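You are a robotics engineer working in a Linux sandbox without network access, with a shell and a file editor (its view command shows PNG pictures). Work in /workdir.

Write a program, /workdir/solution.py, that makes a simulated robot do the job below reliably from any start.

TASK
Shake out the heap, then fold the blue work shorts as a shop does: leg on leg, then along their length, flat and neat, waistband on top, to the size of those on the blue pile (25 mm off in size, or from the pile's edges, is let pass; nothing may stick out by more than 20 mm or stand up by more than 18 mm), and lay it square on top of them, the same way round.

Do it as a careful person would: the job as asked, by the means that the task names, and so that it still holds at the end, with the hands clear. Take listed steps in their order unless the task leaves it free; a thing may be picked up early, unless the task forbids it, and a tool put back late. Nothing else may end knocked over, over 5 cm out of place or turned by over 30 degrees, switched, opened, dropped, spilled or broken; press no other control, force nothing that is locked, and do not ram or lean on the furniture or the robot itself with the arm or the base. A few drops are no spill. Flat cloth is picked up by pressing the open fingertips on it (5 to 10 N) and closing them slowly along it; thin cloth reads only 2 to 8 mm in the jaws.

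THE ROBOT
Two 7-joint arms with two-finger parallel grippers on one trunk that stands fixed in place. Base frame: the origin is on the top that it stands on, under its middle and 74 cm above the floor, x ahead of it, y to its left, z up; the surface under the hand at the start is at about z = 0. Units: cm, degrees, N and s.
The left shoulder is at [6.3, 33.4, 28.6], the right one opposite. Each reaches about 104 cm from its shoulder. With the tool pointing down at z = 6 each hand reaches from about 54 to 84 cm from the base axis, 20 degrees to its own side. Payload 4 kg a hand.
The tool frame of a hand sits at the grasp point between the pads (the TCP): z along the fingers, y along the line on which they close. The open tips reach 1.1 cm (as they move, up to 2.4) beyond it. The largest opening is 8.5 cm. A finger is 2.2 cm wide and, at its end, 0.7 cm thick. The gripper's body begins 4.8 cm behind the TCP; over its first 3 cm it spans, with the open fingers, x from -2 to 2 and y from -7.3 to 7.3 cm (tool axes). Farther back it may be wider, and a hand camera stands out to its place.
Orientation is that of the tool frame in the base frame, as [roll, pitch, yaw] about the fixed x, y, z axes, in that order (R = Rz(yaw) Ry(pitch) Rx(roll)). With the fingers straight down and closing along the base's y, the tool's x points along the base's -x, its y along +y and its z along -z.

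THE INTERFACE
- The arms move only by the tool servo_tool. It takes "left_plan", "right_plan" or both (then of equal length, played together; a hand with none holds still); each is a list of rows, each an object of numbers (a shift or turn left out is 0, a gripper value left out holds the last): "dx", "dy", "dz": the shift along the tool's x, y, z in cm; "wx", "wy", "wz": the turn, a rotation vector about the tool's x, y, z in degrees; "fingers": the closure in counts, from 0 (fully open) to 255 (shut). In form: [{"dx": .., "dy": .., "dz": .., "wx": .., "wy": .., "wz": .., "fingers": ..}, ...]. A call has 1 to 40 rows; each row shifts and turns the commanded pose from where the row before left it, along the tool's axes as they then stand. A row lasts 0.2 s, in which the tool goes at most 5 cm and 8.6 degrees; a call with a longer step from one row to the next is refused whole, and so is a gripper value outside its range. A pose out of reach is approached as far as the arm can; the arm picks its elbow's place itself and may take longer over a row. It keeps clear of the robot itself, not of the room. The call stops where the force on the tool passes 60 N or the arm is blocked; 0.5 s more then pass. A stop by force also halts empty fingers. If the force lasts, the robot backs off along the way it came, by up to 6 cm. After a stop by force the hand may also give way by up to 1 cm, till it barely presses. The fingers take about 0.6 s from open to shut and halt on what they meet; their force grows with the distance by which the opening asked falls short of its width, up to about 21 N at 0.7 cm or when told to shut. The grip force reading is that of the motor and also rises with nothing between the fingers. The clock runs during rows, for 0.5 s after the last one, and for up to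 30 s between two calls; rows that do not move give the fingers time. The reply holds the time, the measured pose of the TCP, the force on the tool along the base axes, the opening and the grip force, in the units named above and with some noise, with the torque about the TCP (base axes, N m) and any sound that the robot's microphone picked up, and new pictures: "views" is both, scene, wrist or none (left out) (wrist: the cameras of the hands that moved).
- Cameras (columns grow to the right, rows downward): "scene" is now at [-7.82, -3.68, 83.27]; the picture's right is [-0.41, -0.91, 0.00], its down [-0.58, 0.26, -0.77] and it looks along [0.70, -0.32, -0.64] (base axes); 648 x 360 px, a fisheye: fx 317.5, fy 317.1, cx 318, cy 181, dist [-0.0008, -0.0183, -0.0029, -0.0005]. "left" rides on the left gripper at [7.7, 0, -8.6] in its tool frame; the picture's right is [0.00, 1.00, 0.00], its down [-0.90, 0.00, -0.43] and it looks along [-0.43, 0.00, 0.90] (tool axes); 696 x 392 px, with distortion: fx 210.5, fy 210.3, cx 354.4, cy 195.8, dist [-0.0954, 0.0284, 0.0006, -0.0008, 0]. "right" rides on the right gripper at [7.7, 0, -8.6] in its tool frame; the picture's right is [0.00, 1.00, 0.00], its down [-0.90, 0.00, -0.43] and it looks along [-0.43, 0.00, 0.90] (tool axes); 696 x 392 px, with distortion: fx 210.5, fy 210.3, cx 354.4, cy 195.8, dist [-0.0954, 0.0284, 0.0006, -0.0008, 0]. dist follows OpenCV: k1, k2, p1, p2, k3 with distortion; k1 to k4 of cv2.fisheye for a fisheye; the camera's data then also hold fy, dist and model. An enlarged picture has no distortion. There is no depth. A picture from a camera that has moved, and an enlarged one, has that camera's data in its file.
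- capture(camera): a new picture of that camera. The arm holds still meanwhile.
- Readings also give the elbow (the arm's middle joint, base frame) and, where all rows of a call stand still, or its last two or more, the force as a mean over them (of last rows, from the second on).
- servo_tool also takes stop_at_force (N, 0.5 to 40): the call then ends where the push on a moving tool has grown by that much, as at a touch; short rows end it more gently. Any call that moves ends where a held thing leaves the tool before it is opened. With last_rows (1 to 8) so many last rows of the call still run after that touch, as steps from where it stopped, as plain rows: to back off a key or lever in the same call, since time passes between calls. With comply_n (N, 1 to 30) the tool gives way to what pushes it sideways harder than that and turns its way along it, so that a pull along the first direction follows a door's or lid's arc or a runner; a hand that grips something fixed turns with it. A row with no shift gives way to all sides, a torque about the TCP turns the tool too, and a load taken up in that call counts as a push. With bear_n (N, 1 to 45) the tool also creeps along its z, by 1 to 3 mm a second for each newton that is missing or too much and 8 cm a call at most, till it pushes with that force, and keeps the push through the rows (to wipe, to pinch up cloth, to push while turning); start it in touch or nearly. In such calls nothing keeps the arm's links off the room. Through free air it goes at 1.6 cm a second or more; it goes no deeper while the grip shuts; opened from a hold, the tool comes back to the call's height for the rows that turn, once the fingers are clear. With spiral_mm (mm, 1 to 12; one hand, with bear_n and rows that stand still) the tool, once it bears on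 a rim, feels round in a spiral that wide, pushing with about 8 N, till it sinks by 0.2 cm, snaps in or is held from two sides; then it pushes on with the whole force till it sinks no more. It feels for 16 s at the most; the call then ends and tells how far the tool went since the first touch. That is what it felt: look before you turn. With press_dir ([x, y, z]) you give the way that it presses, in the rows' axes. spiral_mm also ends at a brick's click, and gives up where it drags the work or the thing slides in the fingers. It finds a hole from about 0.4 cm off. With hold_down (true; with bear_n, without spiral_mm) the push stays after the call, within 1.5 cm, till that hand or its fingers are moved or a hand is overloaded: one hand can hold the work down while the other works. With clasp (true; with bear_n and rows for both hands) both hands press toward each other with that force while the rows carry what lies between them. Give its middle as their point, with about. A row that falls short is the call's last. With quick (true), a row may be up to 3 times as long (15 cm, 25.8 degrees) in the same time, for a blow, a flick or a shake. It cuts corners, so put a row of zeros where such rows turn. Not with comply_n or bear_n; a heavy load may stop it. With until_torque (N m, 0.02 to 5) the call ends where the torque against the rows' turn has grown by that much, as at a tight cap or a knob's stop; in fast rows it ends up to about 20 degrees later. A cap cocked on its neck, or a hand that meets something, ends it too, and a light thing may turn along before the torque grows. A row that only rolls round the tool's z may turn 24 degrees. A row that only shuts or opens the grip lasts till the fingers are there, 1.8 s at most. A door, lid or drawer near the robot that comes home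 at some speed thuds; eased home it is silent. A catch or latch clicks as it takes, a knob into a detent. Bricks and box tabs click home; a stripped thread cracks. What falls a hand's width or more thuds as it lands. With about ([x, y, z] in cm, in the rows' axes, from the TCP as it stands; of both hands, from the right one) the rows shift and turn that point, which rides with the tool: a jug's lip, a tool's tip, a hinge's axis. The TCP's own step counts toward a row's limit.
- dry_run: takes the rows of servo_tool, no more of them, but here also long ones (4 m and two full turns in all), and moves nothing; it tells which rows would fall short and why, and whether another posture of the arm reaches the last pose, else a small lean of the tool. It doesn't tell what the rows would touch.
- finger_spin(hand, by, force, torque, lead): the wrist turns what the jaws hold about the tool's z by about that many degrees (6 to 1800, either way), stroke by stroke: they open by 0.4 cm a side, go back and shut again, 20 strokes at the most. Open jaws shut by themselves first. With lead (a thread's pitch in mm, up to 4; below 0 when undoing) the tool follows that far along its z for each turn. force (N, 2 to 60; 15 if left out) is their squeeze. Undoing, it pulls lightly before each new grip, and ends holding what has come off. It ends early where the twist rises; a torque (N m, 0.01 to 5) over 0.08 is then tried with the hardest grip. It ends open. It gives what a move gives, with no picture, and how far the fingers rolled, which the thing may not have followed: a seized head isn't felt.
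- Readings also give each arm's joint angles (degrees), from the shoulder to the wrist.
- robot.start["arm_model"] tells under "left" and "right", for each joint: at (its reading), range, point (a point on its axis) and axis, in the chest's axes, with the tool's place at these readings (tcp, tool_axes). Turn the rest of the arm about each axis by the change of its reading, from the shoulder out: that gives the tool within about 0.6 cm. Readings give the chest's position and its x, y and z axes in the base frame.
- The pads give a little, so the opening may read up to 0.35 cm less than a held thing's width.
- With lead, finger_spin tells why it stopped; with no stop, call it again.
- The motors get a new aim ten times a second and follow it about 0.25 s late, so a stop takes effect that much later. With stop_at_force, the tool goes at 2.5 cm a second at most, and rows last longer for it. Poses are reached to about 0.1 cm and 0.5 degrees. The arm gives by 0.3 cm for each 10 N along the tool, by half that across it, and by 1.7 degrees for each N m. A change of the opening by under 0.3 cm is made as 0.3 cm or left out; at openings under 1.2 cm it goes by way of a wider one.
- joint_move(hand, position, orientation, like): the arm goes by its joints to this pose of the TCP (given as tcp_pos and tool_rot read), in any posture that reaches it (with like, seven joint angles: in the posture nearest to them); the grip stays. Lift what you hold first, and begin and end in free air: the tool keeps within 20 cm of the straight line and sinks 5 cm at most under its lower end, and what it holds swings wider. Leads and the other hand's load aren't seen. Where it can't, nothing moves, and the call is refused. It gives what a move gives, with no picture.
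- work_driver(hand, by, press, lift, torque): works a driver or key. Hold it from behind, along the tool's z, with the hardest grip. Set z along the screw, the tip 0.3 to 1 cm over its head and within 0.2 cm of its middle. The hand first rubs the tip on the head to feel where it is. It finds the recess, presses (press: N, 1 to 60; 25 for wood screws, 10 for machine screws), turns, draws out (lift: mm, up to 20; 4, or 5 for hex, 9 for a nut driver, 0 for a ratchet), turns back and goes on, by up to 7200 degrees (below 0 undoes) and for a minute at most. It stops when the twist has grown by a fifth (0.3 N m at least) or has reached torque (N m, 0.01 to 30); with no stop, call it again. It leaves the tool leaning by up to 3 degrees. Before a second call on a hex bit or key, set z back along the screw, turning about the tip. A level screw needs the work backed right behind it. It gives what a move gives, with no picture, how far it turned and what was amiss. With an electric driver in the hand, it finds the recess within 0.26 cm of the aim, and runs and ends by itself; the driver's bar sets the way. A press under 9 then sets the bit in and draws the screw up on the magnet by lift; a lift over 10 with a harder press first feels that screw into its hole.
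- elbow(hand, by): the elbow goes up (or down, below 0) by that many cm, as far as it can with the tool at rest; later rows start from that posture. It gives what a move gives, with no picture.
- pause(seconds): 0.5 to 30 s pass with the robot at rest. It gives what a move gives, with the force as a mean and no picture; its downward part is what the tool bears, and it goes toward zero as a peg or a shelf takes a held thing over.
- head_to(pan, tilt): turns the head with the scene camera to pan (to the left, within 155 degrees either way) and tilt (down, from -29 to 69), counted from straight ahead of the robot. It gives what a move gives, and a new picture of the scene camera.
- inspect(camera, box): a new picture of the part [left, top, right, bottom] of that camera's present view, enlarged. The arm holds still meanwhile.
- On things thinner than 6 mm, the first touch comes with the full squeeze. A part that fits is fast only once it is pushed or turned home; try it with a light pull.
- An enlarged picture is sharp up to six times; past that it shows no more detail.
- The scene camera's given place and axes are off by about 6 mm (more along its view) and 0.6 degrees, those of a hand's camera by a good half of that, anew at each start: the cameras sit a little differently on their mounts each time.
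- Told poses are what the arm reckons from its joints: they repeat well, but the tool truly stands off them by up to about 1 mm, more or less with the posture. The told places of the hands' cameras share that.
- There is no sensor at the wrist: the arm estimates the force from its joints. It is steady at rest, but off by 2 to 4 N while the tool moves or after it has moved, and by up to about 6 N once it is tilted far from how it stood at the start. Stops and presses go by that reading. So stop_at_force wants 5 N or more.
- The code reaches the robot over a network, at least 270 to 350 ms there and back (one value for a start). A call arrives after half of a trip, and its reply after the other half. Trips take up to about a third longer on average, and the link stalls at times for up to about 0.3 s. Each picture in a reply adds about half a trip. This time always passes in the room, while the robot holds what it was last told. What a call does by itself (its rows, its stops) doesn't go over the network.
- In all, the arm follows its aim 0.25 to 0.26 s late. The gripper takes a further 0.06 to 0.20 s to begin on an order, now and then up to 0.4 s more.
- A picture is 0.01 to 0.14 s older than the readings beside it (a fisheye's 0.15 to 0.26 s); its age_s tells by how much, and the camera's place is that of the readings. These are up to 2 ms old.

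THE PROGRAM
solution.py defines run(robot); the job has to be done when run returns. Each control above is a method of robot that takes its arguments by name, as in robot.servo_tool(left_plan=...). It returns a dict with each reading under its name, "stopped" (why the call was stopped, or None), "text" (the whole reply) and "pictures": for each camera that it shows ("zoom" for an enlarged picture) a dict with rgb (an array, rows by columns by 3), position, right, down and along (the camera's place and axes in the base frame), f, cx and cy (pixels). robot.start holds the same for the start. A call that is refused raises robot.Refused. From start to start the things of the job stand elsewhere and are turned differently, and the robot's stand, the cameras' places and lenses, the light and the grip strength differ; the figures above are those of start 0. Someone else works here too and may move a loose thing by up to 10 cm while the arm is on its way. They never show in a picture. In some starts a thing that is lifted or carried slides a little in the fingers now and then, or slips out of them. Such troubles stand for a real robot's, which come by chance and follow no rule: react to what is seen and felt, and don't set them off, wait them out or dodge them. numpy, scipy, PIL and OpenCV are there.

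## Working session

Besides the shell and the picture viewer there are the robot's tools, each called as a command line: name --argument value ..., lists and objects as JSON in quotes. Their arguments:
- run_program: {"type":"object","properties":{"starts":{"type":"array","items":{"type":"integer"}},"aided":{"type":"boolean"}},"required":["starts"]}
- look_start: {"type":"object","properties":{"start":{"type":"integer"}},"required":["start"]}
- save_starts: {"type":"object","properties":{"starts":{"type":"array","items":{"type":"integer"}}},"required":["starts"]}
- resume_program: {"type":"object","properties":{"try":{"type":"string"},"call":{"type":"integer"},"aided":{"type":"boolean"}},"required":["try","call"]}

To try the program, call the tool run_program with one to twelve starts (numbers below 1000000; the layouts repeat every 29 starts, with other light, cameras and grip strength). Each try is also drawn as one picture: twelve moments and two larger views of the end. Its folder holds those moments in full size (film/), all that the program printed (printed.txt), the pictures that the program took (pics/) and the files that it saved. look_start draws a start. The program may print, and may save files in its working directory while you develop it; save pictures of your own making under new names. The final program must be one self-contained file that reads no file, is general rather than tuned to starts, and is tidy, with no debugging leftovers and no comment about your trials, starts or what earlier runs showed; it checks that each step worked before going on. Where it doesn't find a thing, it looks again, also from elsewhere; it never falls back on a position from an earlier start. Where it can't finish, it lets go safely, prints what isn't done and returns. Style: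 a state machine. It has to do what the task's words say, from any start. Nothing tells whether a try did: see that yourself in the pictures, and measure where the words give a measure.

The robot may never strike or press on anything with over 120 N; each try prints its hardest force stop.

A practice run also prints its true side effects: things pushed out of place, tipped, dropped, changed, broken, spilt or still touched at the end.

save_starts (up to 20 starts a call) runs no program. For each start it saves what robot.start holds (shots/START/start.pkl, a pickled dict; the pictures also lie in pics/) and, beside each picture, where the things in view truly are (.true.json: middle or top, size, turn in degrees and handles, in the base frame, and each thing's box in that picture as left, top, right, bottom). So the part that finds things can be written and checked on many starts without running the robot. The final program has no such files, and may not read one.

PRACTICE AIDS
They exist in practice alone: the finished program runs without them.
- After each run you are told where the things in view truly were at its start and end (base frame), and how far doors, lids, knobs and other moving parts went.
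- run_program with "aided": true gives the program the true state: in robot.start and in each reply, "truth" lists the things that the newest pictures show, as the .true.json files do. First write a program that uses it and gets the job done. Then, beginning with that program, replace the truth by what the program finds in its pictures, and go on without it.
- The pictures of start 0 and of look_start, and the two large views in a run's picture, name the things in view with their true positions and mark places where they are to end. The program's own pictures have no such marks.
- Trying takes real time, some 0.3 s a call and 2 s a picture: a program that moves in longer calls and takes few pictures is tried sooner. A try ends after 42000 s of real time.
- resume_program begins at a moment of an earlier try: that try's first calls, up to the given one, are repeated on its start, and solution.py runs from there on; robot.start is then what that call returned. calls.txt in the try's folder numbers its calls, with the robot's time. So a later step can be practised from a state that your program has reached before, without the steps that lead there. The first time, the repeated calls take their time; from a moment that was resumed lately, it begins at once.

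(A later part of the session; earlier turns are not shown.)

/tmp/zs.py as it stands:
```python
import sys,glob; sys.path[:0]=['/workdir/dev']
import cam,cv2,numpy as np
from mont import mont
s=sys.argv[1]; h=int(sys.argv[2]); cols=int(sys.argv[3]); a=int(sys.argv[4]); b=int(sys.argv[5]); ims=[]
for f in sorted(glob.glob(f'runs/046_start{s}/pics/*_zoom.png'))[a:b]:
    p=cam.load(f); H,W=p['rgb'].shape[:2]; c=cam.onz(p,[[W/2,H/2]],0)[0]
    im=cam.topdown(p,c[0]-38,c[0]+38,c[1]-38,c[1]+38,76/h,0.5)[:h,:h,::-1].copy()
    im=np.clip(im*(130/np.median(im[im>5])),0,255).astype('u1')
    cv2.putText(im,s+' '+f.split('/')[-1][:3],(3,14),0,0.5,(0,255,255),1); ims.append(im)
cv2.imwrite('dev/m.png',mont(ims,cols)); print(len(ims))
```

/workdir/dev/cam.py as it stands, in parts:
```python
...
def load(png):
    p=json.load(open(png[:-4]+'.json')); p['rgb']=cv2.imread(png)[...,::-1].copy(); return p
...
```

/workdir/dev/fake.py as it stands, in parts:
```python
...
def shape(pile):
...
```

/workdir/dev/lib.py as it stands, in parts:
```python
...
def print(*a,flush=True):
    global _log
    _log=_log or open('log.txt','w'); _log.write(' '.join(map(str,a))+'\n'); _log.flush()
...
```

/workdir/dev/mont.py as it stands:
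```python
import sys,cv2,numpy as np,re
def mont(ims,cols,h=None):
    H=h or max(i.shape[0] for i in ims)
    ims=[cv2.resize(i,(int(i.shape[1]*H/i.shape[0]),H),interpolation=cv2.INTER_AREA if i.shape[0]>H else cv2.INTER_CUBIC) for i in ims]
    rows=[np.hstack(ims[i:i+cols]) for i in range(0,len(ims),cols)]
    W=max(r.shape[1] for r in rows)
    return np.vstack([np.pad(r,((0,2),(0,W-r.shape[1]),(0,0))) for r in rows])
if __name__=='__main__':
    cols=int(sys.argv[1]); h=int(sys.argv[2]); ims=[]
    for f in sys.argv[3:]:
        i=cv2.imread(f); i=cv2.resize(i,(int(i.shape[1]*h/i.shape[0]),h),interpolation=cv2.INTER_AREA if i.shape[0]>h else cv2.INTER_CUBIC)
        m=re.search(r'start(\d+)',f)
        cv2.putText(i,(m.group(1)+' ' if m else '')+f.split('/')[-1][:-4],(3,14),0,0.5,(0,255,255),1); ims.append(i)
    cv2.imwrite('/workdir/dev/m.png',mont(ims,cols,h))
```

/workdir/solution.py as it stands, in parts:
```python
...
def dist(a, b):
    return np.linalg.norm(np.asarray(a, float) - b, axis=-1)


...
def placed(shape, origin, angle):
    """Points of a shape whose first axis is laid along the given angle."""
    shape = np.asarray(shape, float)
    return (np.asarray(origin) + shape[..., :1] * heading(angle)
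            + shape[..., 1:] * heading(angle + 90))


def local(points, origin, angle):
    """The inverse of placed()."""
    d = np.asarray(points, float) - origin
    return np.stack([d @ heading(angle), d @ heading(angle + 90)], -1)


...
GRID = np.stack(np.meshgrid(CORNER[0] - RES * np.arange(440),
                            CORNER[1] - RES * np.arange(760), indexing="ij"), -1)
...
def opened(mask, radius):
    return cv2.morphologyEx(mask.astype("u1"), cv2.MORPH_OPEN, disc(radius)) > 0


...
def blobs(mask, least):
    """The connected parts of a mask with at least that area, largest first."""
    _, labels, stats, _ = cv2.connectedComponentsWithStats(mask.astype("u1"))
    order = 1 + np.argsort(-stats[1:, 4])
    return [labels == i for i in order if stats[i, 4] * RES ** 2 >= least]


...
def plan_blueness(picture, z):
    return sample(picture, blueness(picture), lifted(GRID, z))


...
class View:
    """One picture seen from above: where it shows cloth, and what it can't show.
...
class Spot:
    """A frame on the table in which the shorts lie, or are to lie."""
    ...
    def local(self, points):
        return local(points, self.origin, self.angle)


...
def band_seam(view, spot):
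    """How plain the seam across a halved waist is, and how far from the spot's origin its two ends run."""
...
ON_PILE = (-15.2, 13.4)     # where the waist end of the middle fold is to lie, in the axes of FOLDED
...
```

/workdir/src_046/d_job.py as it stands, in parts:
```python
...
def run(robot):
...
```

View /workdir/dev/m.png

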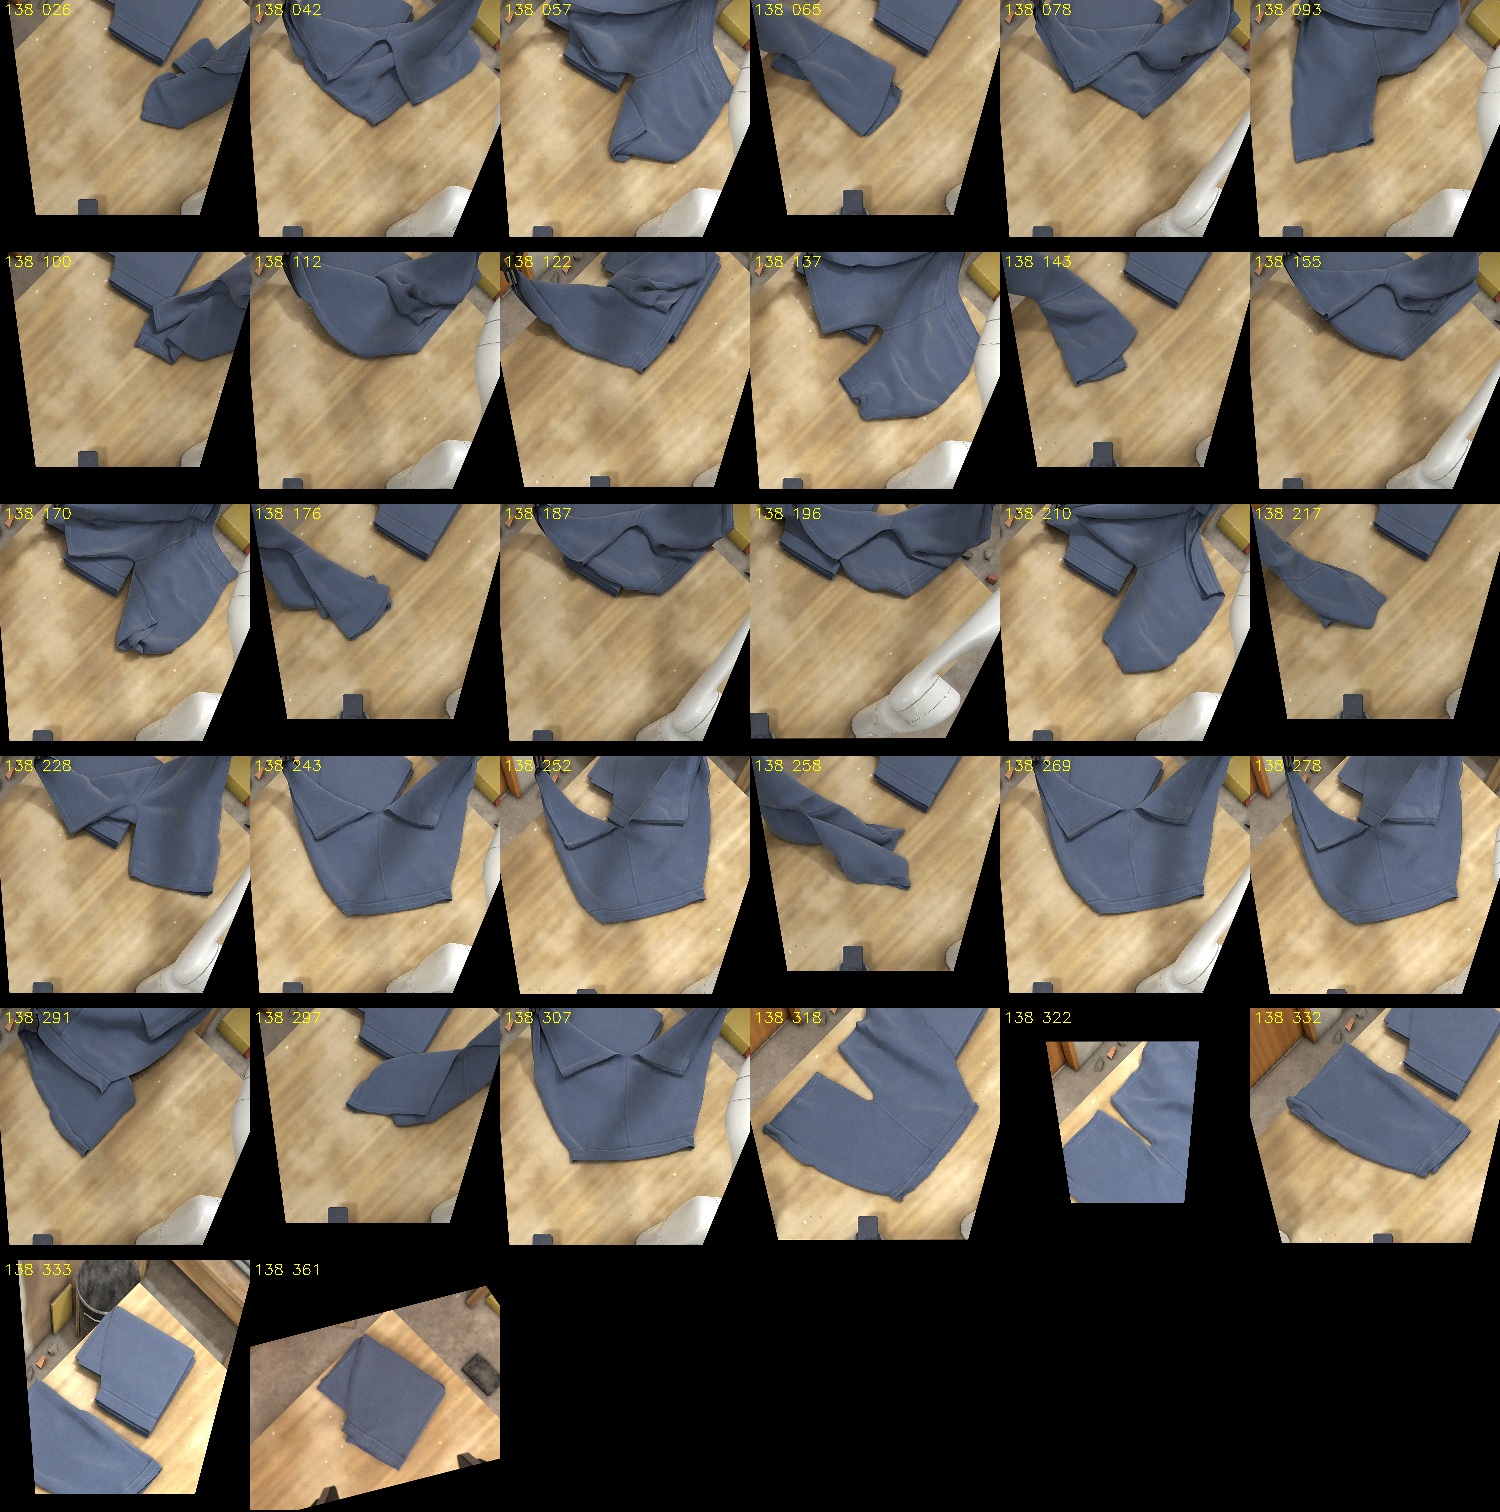

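```bash
cd /workdir && python3 - <<'E'
import subprocess,cv2,numpy as np
out=[]
for s in (136,137,140):
    subprocess.run(['python3','/tmp/zs.py',str(s),'215','7','5','60']); i=cv2.imread('dev/m.png'); out.append(np.pad(i,((0,8),(0,1505-i.shape[1]),(0,0))))
cv2.imwrite('dev/m.png',np.vstack(out))
E
for s in 136 137 140; do echo "== $s"; awk '{printf "%s:%s:%s ", $1,$2,substr($4,1,3)}' runs/046_start$s/calls.txt; echo; done
```

```text
16
18
11
== 136
1:5.1:joi 2:13.6:joi 3:15.6:hea 4:18.4:ser 5:18.8:ins 6:19.3:ins 7:21.6:ser 8:22.0:ins 9:22.6:ins 10:25.7:ser 11:27.1:cap 12:28.1:ins 13:34.2:cap 14:37.6:ser 15:41.6:ser 16:47.6:ser 17:51.5:ser 18:51.8:cap 19:54.4:elb 20:59.6:ser 21:60.0:ins 22:65.3:ser 23:74.2:ser 24:79.1:ser 25:83.7:ser 26:86.0:ser 27:90.7:ser 28:91.8:ser 29:94.6:ser 30:98.1:ser 31:98.4:ins 32:102.8:ser 33:107.4:ser 34:109.7:ser 35:112.1:ser 36:113.2:ser 37:116.4:ser 38:120.2:ser 39:122.9:elb 40:123.4:ins 41:126.2:elb 42:127.9:ser 43:130.8:ser 44:148.3:ser 45:150.8:ser 46:153.0:ser 47:156.0:joi 48:159.3:ser 49:163.5:ser 50:163.9:cap 51:169.2:ser 52:169.6:ins 53:173.9:ser 54:182.7:ser 55:188.2:ser 56:192.9:ser 57:195.1:ser 58:200.4:ser 59:201.5:ser 60:204.3:ser 61:208.8:ser 62:211.3:elb 63:211.8:ins 64:216.6:ser 65:221.2:ser 66:223.9:ser 67:225.8:ser 68:227.0:ser 69:230.0:ser 70:233.9:ser 71:234.3:ins 72:238.8:ser 73:243.2:ser 74:246.0:ser 75:248.0:ser 76:249.1:ser 77:252.4:ser 78:256.0:ser 79:258.1:elb 80:258.6:ins 81:260.6:ser 82:263.9:ser 83:272.0:ser 84:276.2:ser 85:280.1:ser 86:282.2:ser 87:285.8:ser 88:286.8:ser 89:289.8:ser 90:293.5:ser 91:293.8:ins 92:296.1:ser 93:300.1:ser 94:304.3:ser 95:304.6:cap 96:307.7:elb 97:312.7:ser 98:313.1:ins 99:317.2:ser 100:322.0:ser 101:327.5:ser 102:332.2:ser 103:334.3:ser 104:339.6:ser 105:340.7:ser 106:343.5:ser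 107:348.2:ser 108:350.9:elb 109:351.3:ins 110:354.3:ser 111:358.1:ser 112:362.3:ser 113:368.0:ser 114:370.5:ser 115:375.4:ser 116:378.4:ser 117:382.2:ser 118:382.6:ins 119:387.2:ser 120:391.7:ser 121:394.9:ser 122:395.2:ins 123:399.6:ser 124:408.8:ser 125:410.6:ser 126:411.7:ser 127:415.6:ser 128:418.7:ser 129:422.6:ser 130:431.5:ser 131:433.2:ser 132:436.6:ser 133:439.6:ser 134:443.6:ser 135:445.9:ser 136:450.4:ser 137:450.9:ins 138:451.8:ins 139:455.8:ser 140:456.2:cap 141:456.8:ins 142:459.7:ser 143:464.9:ser 144:469.8:ser 145:471.1:ser 146:472.2:ser 147:475.6:ser 148:479.6:ser 149:484.5:ser 150:490.1:ser 151:491.4:ser 152:493.7:ser 153:495.8:ser 154:498.8:ser 155:500.7:ser 156:504.9:ser 157:508.6:ser 158:518.0:ser 159:527.7:ser 160:536.7:ser 161:545.9:ser 162:554.0:ser 163:556.3:ser 164:557.9:elb 165:560.7:ser 166:570.0:ser 167:579.0:ser 168:588.1:ser 169:597.0:ser 170:603.0:ser 171:605.8:ser 172:609.3:ser 173:609.8:cap 174:610.4:ins 175:614.0:ser 
== 137
1:2.8:elb 2:9.0:joi 3:16.8:joi 4:18.4:hea 5:21.2:ser 6:21.6:ins 7:22.1:ins 8:24.4:ser 9:24.8:ins 10:25.4:ins 11:28.8:ser 12:29.9:cap 13:30.7:ins 14:35.3:cap 15:40.2:ser 16:50.5:ser 17:55.0:ser 18:59.5:ser 19:59.9:cap 20:64.1:ser 21:64.6:ins 22:69.9:ser 23:74.5:ser 24:79.3:ser 25:83.1:ser 26:84.9:ser 27:90.0:ser 28:91.1:ser 29:93.7:ser 30:97.3:ser 31:97.6:ins 32:102.5:ser 33:107.2:ser 34:109.2:ser 35:111.7:ser 36:112.7:ser 37:115.4:ser 38:118.9:ser 39:119.3:ins 40:121.3:ser 41:125.1:ser 42:129.1:ser 43:132.6:ser 44:135.6:ser 45:139.6:ser 46:141.8:ser 47:145.7:ser 48:146.1:ins 49:151.4:ser 50:159.4:ser 51:163.2:ser 52:163.6:ins 53:168.8:ser 54:177.7:ser 55:179.5:ser 56:180.8:ser 57:184.4:ser 58:188.4:ser 59:193.1:ser 60:203.3:ser 61:204.5:ser 62:207.3:ser 63:210.0:ser 64:213.5:ser 65:215.8:ser 66:218.9:ser 67:219.2:ins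 68:220.1:ins 69:225.4:ser 70:230.8:ser 71:232.1:ser 72:235.3:ser 73:237.6:ser 74:240.9:ser 75:242.8:ser 76:246.9:ser 77:250.3:ser 78:259.8:ser 79:268.9:ser 80:277.8:ser 81:287.5:ser 82:296.4:ser 83:299.5:ser 84:303.0:ser 85:312.9:ser 86:321.9:ser 87:330.9:ser 88:339.8:ser 89:345.8:ser 90:348.9:ser 91:352.4:ser 92:352.9:cap 93:353.5:ins 94:357.0:ser 95:361.9:ser 96:369.8:ser 97:374.5:ser 98:380.2:ser 99:380.6:cap 100:382.9:ser 101:384.5:ser 102:386.6:ser 103:391.2:joi 104:393.0:joi 105:393.4:cap 106:397.9:ser 107:404.5:ser 108:407.9:ser 109:412.3:ser 110:412.7:cap 111:418.5:ser 112:418.9:ins 113:424.4:ser 114:434.2:ser 115:435.6:ser 116:438.0:ser 117:442.7:ser 118:447.0:ser 119:447.4:cap 120:452.8:ser 121:453.2:ins 122:457.7:ser 123:462.4:ser 124:467.4:ser 125:471.9:ser 126:473.7:ser 127:479.1:ser 128:480.1:ser 129:482.7:ser 130:487.1:ser 131:487.4:ins 132:490.3:ser 133:493.9:ser 134:499.1:ser 135:503.3:ser 136:507.0:ser 137:508.8:ser 138:514.3:ser 139:515.4:ser 140:518.0:ser 141:522.7:ser 142:524.7:elb 143:525.1:ins 144:528.2:ser 145:532.1:ser 146:535.9:ser 147:540.0:ser 148:542.9:ser 149:546.9:ser 150:549.3:ser 151:552.6:ser 152:553.0:ins 153:557.5:ser 154:562.6:ser 155:566.4:ser 156:566.8:ins 157:572.2:ser 158:576.2:ser 159:580.1:ser 160:580.6:ins 161:585.9:ser 162:595.0:ser 163:596.3:ser 164:599.1:ser 165:601.8:ser 166:605.4:ser 167:607.8:ser 168:611.6:ser 169:612.0:ins 170:612.9:ins 171:619.1:ser 172:623.8:ser 173:625.5:ser 174:626.6:ser 175:634.8:ser 176:639.3:ser 177:644.7:ser 178:650.4:ser 179:651.6:ser 180:654.8:ser 181:657.1:ser 182:660.3:ser 183:662.2:ser 184:666.3:ser 185:669.4:ser 186:678.6:ser 187:688.5:ser 188:697.3:ser 189:706.5:ser 190:715.4:ser 191:718.5:ser 192:722.0:ser 193:732.0:ser 194:741.1:ser 195:750.2:ser 196:759.1:ser 197:765.1:ser 198:768.2:ser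 199:771.7:ser 200:772.1:cap 201:772.7:ins 202:776.3:ser 
== 140
1:2.0:elb 2:8.4:joi 3:16.1:joi 4:17.9:hea 5:20.8:ser 6:21.1:ins 7:21.7:ins 8:24.0:ser 9:24.4:ins 10:25.0:ins 11:28.6:ser 12:30.0:cap 13:31.2:ins 14:36.4:cap 15:39.9:ser 16:45.9:ser 17:50.2:ser 18:55.2:ser 19:55.6:cap 20:60.1:ser 21:60.5:ins 22:65.6:ser 23:70.2:ser 24:74.6:ser 25:79.2:ser 26:81.6:ser 27:87.0:ser 28:88.8:ser 29:91.4:ser 30:95.9:ser 31:96.2:ins 32:99.0:ser 33:102.8:ser 34:111.5:ser 35:113.6:ser 36:115.2:ser 37:119.9:joi 38:123.4:ser 39:127.3:ser 40:127.7:cap 41:133.1:ser 42:133.6:ins 43:138.0:ser 44:142.7:ser 45:143.1:cap 46:148.7:ser 47:149.1:ins 48:153.3:ser 49:162.6:ser 50:167.2:ser 51:171.7:ser 52:173.6:ser 53:178.9:ser 54:180.1:ser 55:182.7:ser 56:187.0:ser 57:187.3:ins 58:190.3:ser 59:193.9:ser 60:198.7:ser 61:200.5:elb 62:205.0:ser 63:209.5:ser 64:211.9:ser 65:218.1:ser 66:219.2:ser 67:221.8:ser 68:226.1:ser 69:226.4:ins 70:229.4:ser 71:233.4:ser 72:242.7:ser 73:247.1:ser 74:249.9:ser 75:254.3:ser 76:256.6:ser 77:260.5:ser 78:262.2:elb 79:263.8:elb 80:264.1:ins 81:269.3:ser 82:273.6:ser 83:277.3:ser 84:277.7:ins 85:282.8:ser 86:292.7:ser 87:294.0:ser 88:296.5:ser 89:299.2:ser 90:303.3:ser 91:305.6:ser 92:309.5:ser 93:309.9:ins 94:310.7:ins 95:316.8:ser 96:325.6:ser 97:327.0:ser 98:331.2:ser 99:333.3:ser 100:336.6:ser 101:339.0:ser 102:343.1:ser 103:346.1:ser 104:355.3:ser 105:364.2:ser 106:373.1:ser 107:382.0:ser 108:390.1:ser 109:393.7:ser 110:397.5:ser 111:406.8:ser 112:415.6:ser 113:424.5:ser 114:433.4:ser 115:439.3:ser 116:441.5:ser 117:444.2:ser 118:444.6:cap 119:445.1:ins 120:448.6:ser 
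```

View /workdir/dev/m.png

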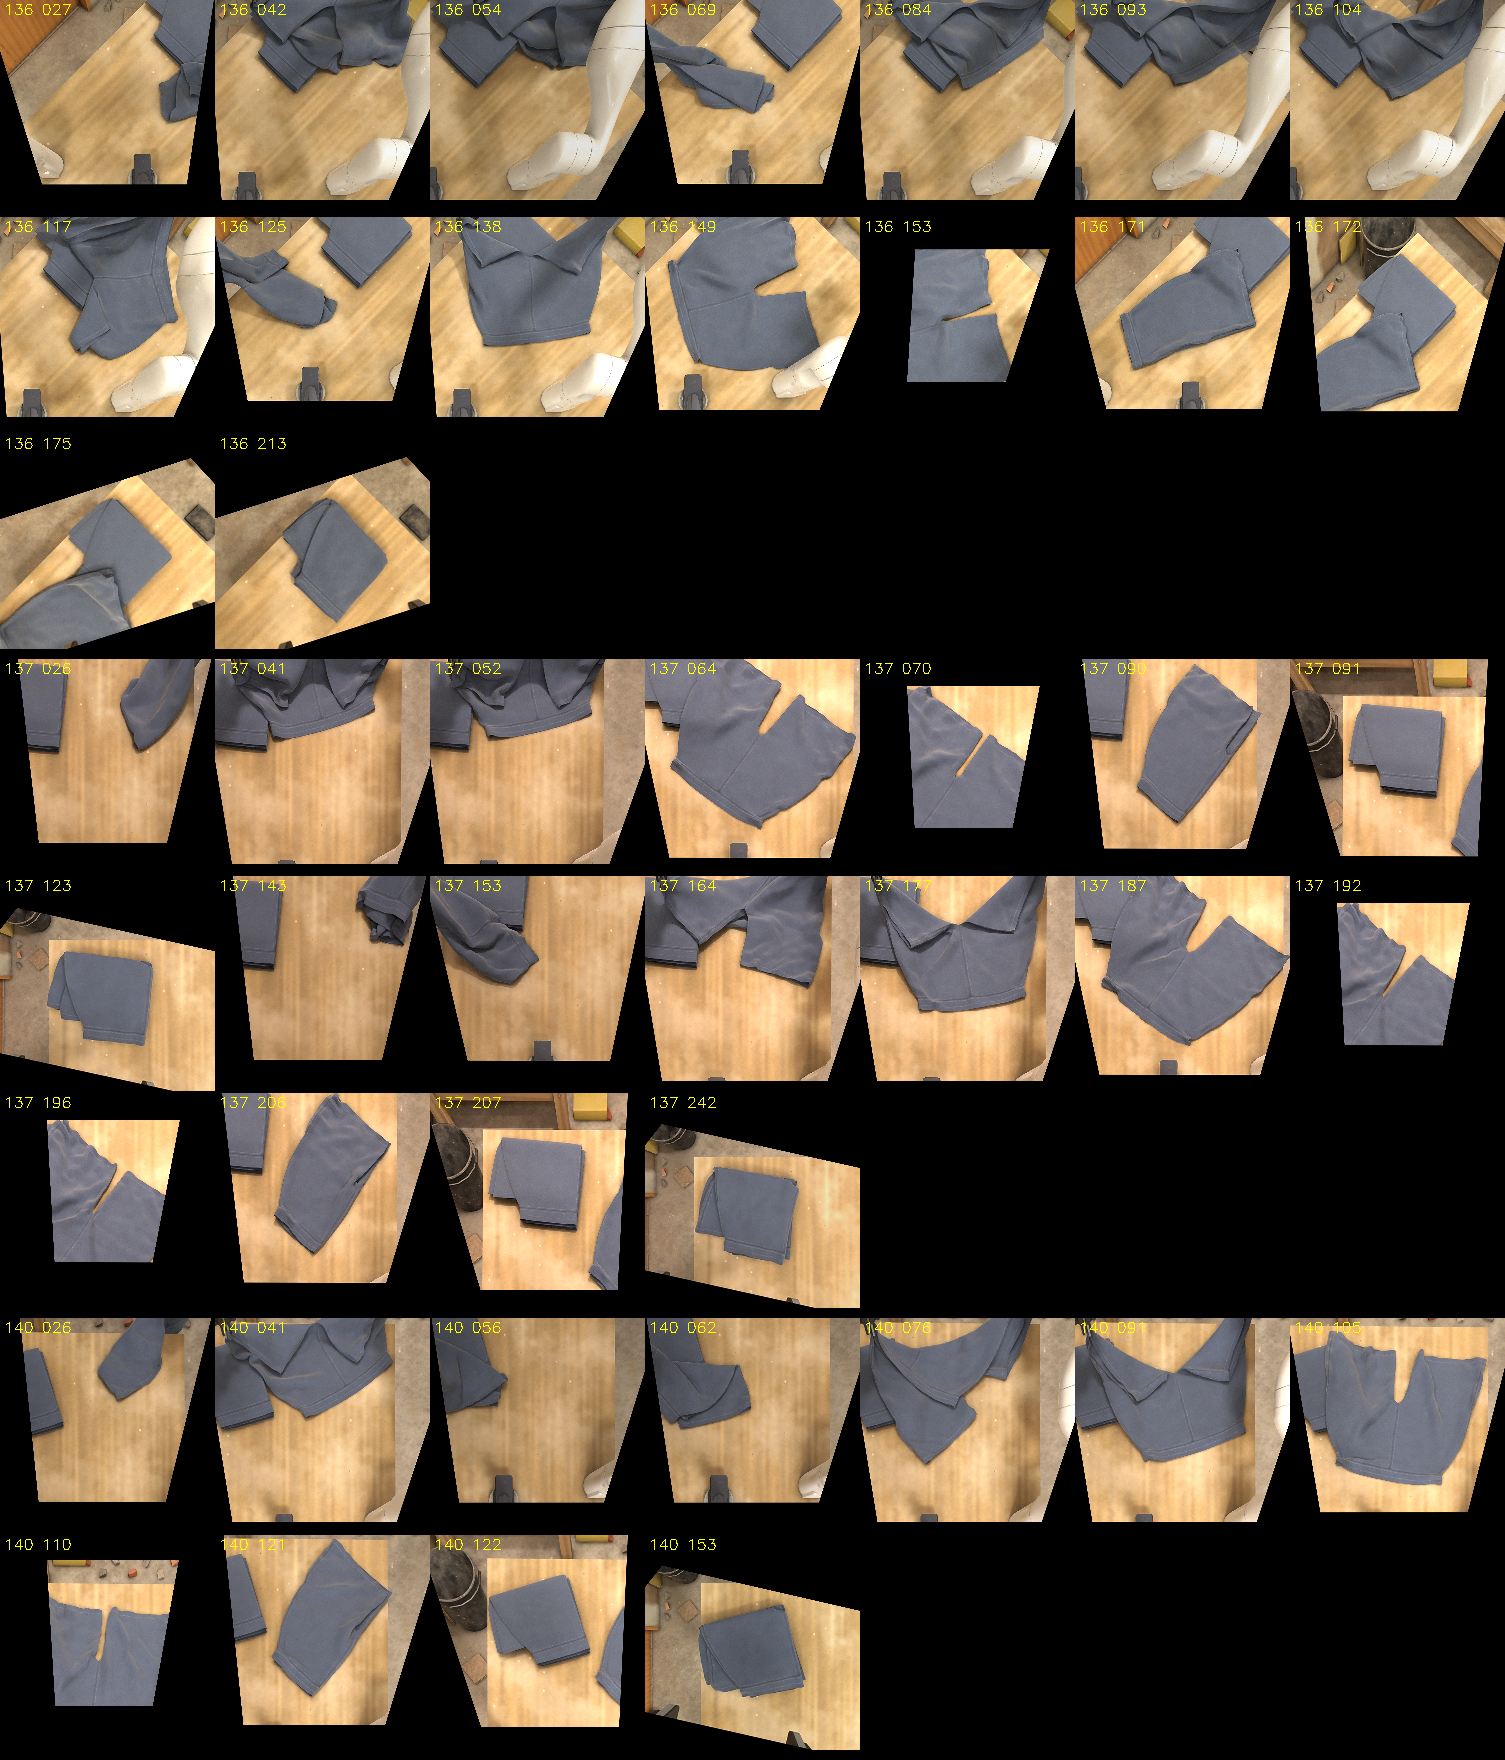

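```bash
cd /workdir && ls runs/046_start137/pics/*.png | tr '\n' ' '; python3 dev/mont.py 2 400 $(ls runs/046_start137/pics/*_scene.png | sed -n '5,8p'); cat > /tmp/d137.py <<'E'
import sys; sys.path[:0]=['/workdir','/workdir/dev']
import cam
from solution import *
for f in ('123','242'):
    p=cam.load(f'runs/046_start137/pics/{f}_zoom.png'); c,a=np.array([62.8,21.6]),86
    tone=float(np.median(plan_blueness(p,4.2)[0][dist(GRID,c)<5])); v=View(p,tone,4.2,[])
    pts=local(GRID[blobs(opened(v.cloth,0.5),300)[0]],c,a); print(f,pts.min(0).round(1),pts.max(0).round(1),np.round(band_seam(v,Spot(placed(ON_PILE,c,a),a-90)),3))
E
python3 /tmp/d137.py
```

```text
runs/046_start137/pics/000_left.png runs/046_start137/pics/000_right.png runs/046_start137/pics/000_scene.png runs/046_start137/pics/006_scene.png runs/046_start137/pics/008_zoom.png runs/046_start137/pics/009_zoom.png runs/046_start137/pics/012_zoom.png runs/046_start137/pics/013_zoom.png runs/046_start137/pics/015_scene.png runs/046_start137/pics/016_zoom.png runs/046_start137/pics/017_scene.png runs/046_start137/pics/024_scene.png runs/046_start137/pics/026_zoom.png runs/046_start137/pics/041_zoom.png runs/046_start137/pics/052_zoom.png runs/046_start137/pics/064_zoom.png runs/046_start137/pics/070_zoom.png runs/046_start137/pics/090_zoom.png runs/046_start137/pics/091_zoom.png runs/046_start137/pics/122_left.png runs/046_start137/pics/123_zoom.png runs/046_start137/pics/130_scene.png runs/046_start137/pics/136_scene.png runs/046_start137/pics/141_scene.png runs/046_start137/pics/143_zoom.png runs/046_start137/pics/151_scene.png runs/046_start137/pics/153_zoom.png runs/046_start137/pics/164_zoom.png runs/046_start137/pics/177_zoom.png runs/046_start137/pics/187_zoom.png runs/046_start137/pics/192_zoom.png runs/046_start137/pics/196_zoom.png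 runs/046_start137/pics/206_zoom.png runs/046_start137/pics/207_zoom.png runs/046_start137/pics/241_left.png runs/046_start137/pics/242_zoom.png 123 [-15.6 -14.2] [17.7 14.4] [0.122 2.94  3.1  ]
242 [-15.8 -14.8] [16.3 15. ] [0.116 2.62  3.9  ]
```

View /workdir/dev/m.png

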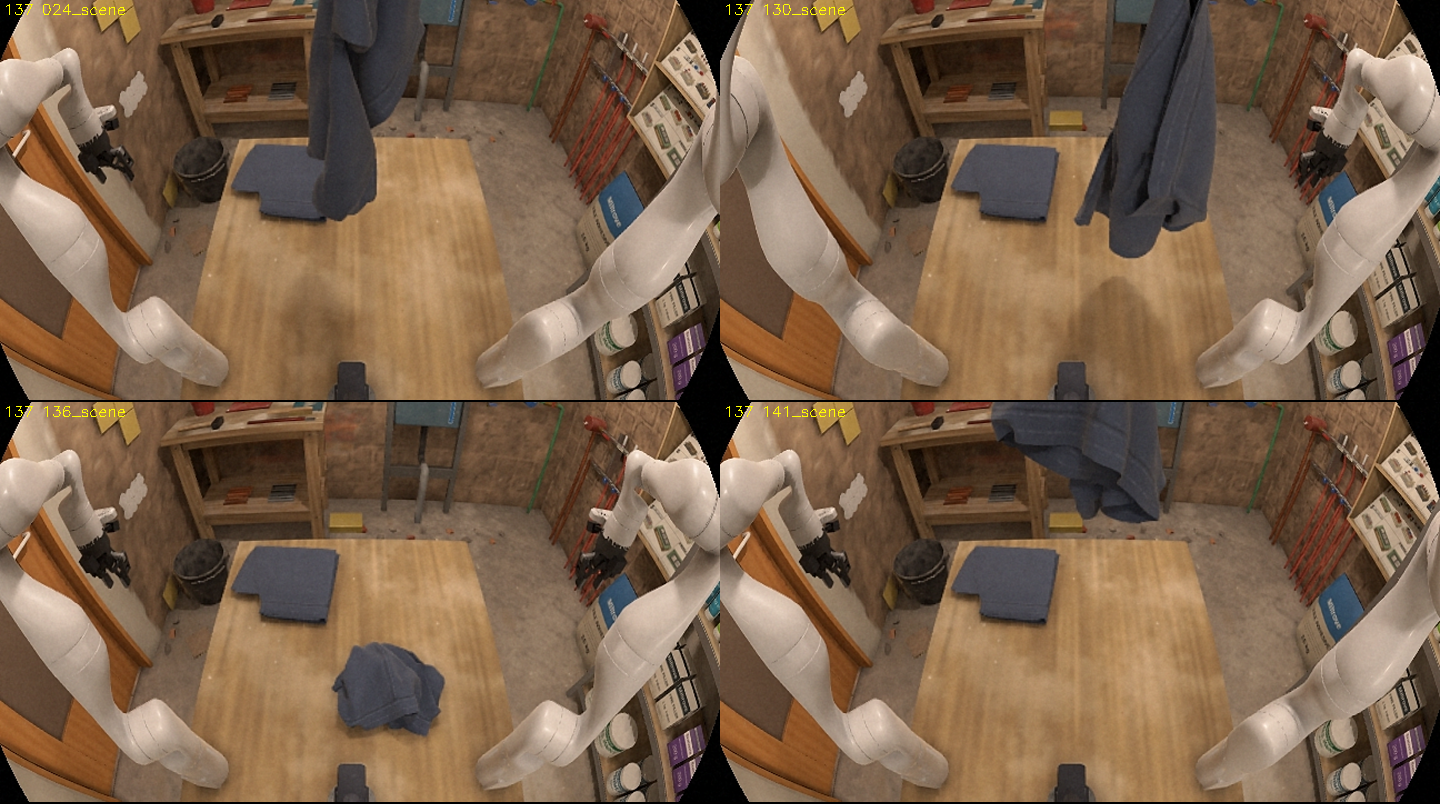

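```bash
cd /workdir && for f in runs/04[45]_start*/log.txt; do echo -n "$f "; grep "FINAL placed" $f | sed -E 's/.* z (\[[^]]*\]) top ([0-9.]+).*/\2 \1/' | tr '\n' '|'; echo; done; python3 - <<'E'
import json,glob
f=sorted(glob.glob('/workdir/shots/*/pics/*scene.true.json'))[0]
for t in json.load(open(f)) if isinstance(json.load(open(f)),list) else json.load(open(f)).get('things',[]): print(t)
E
```

```text
runs/044_start30/log.txt 6.9 [3.3, 4.5, 5.9, 4.7]|6.0 [2.9, 4.4, 4.5, 3.6]|5.7 [2.8, 4.3, 4.5, 3.6]|
runs/044_start33/log.txt 6.7 [4.0, 4.5, 5.1, 3.9]|5.7 [3.3, 4.1, 4.5, 3.6]|5.7 [3.4, 4.2, 4.5, 3.6]|
runs/044_start35/log.txt 7.1 [5.8, 4.2, 5.0, 4.0]|5.9 [4.4, 4.0, 4.4, 3.3]|5.9 [4.2, 3.9, 4.5, 3.3]|
runs/044_start37/log.txt 7.1 [3.9, 4.6, 4.6, 5.3]|5.7 [3.7, 4.4, 3.6, 4.0]|5.7 [3.7, 4.4, 3.5, 4.1]|
runs/044_start38/log.txt 7.7 [2.7, 3.9, 4.4, 5.6]|6.7 [2.7, 3.8, 3.8, 4.0]|6.5 [2.7, 3.8, 3.7, 4.0]|6.9 [5.1, 3.6, 4.5, 5.5]|5.9 [4.7, 3.8, 4.2, 4.5]|5.8 [4.6, 3.8, 4.3, 4.4]|
runs/044_start39/log.txt 7.1 [5.4, 6.1, 6.2, 4.3]|6.3 [5.0, 4.9, 4.9, 3.5]|6.2 [4.8, 4.4, 5.0, 3.4]|
runs/044_start40/log.txt 7.1 [3.5, 4.1, 3.6, 4.9]|6.0 [3.5, 4.0, 3.6, 4.0]|5.7 [3.4, 4.0, 3.6, 4.1]|
runs/044_start48/log.txt 6.9 [3.7, 4.5, 3.8, 4.4]|5.8 [3.8, 4.2, 3.6, 3.9]|5.8 [3.8, 4.2, 3.4, 3.9]|
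runs/044_start58/log.txt 6.9 [4.6, 2.8, 2.9, 3.2]|5.9 [4.7, 2.7, 2.4, 3.2]|5.8 [4.9, 2.7, 2.5, 3.2]|
runs/044_start70/log.txt 
runs/044_start78/log.txt 
runs/044_start83/log.txt 7.1 [3.7, 4.3, 4.5, 5.9]|6.0 [3.8, 4.1, 3.4, 4.6]|5.7 [3.8, 4.0, 3.4, 4.5]|
runs/045_start107/log.txt 7.2 [3.8, 3.4, 5.6, 3.3]|6.3 [4.1, 3.4, 4.9, 3.3]|6.3 [4.1, 3.4, 4.8, 3.3]|
runs/045_start112/log.txt 7.3 [4.9, 3.7, 3.8, 3.6]|5.6 [3.9, 3.0, 3.2, 3.1]|5.5 [3.9, 2.9, 3.0, 3.1]|7.2 [5.5, 3.3, 4.0, 4.5]|6.0 [4.4, 2.9, 2.6, 3.4]|5.6 [4.4, 3.0, 2.6, 3.3]|
runs/045_start55/log.txt 7.6 [3.3, 4.1, 4.3, 5.4]|6.2 [3.3, 4.0, 3.4, 4.3]|6.2 [3.3, 4.0, 3.4, 4.3]|
runs/045_start57/log.txt 7.0 [3.7, 3.5, 3.8, 5.5]|5.7 [3.1, 3.5, 3.3, 4.3]|5.6 [3.1, 3.6, 3.3, 4.2]|
runs/045_start67/log.txt 6.9 [4.2, 4.7, 4.4, 3.3]|6.2 [4.3, 4.5, 3.9, 3.3]|5.9 [4.3, 4.5, 3.9, 3.3]|
runs/045_start77/log.txt 7.2 [4.8, 2.6, 5.5, 4.0]|5.7 [4.0, 2.3, 3.6, 3.5]|
runs/045_start80/log.txt 6.8 [3.3, 3.4, 5.2, 5.3]|5.9 [3.3, 3.3, 4.0, 4.6]|5.8 [3.3, 3.2, 3.9, 4.6]|
runs/045_start87/log.txt 6.7 [3.4, 4.0, 4.2, 5.8]|5.8 [3.4, 3.6, 3.5, 4.6]|5.7 [3.4, 3.6, 3.6, 4.6]|
runs/045_start99/log.txt 7.4 [3.9, 4.1, 4.7, 6.7]|6.2 [3.4, 4.0, 3.8, 5.1]|5.8 [3.4, 4.0, 3.8, 5.1]|7.2 [4.0, 4.0, 4.5, 6.0]|6.5 [3.8, 3.9, 3.6, 4.9]|6.4 [3.8, 4.0, 3.5, 4.9]|
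{'name': 'blue work shorts', 'centre': [46.5, -47.0, 3.2], 'corners': [[41.2, -62.8, 4.3], [57.0, -43.8, 1.5], [47.2, -31.5, 1.0], [31.4, -50.2, 1.7]], 'top_z': 9.5, 'own_corners': [[45.5, -40.8, 0.1], [39.6, -50.2, 0.1], [36.8, -49.9, 2.6], [42.6, -37.7, 0.5]], 'lies_open': 0.19, 'neck': [40.1, -52.7, 4.5], 'box': [324, 214, 416, 276]}
{'name': 'folded blue work shorts', 'centre': [67.9, -14.3, 2.4], 'size': [31.7, 27.8, 1.6], 'yaw': 57.0, 'tilt': 0, 'foot_top_z': [1.6, 3.2], 'box': [210, 197, 306, 267]}
{'name': 'folded blue work shorts', 'centre': [69.0, -15.6, 0.8], 'size': [31.7, 27.8, 1.6], 'yaw': 54.0, 'tilt': 0, 'foot_top_z': [-0.3, 1.8], 'box': [223, 207, 308, 269]}
```

```bash
cd /workdir && python3 - <<'E'
import glob,cv2,numpy as np,sys
sys.path.insert(0,'dev'); from mont import mont
ims=[]
for s in range(130,142):
    i=cv2.imread(f'runs/046_start{s}/film.png'); H,W=i.shape[:2]
    v=i[620:980,0:640]
    m=(v[...,2]>200)&(v[...,0]>200)&(v[...,1]<60); ys,xs=np.nonzero(m); cx,cy=(xs.min()+xs.max())//2,(ys.min()+ys.max())//2
    g=cv2.imread(sorted(glob.glob(f'runs/046_start{s}/film/11_*.png'))[0]); k=g.shape[1]/640
    c=g[max(int(cy*k)-62,0):int(cy*k)+62,max(int(cx*k)-82,0):int(cx*k)+82]
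    c=cv2.resize(c,(492,372),interpolation=cv2.INTER_CUBIC); c=np.clip(c*(110/np.median(c)),0,255).astype('u1')
    cv2.putText(c,str(s),(4,18),0,0.6,(0,255,255),2); ims.append(c)
cv2.imwrite('dev/m.png',mont(ims,3))
E
```

```text
(no output)
```

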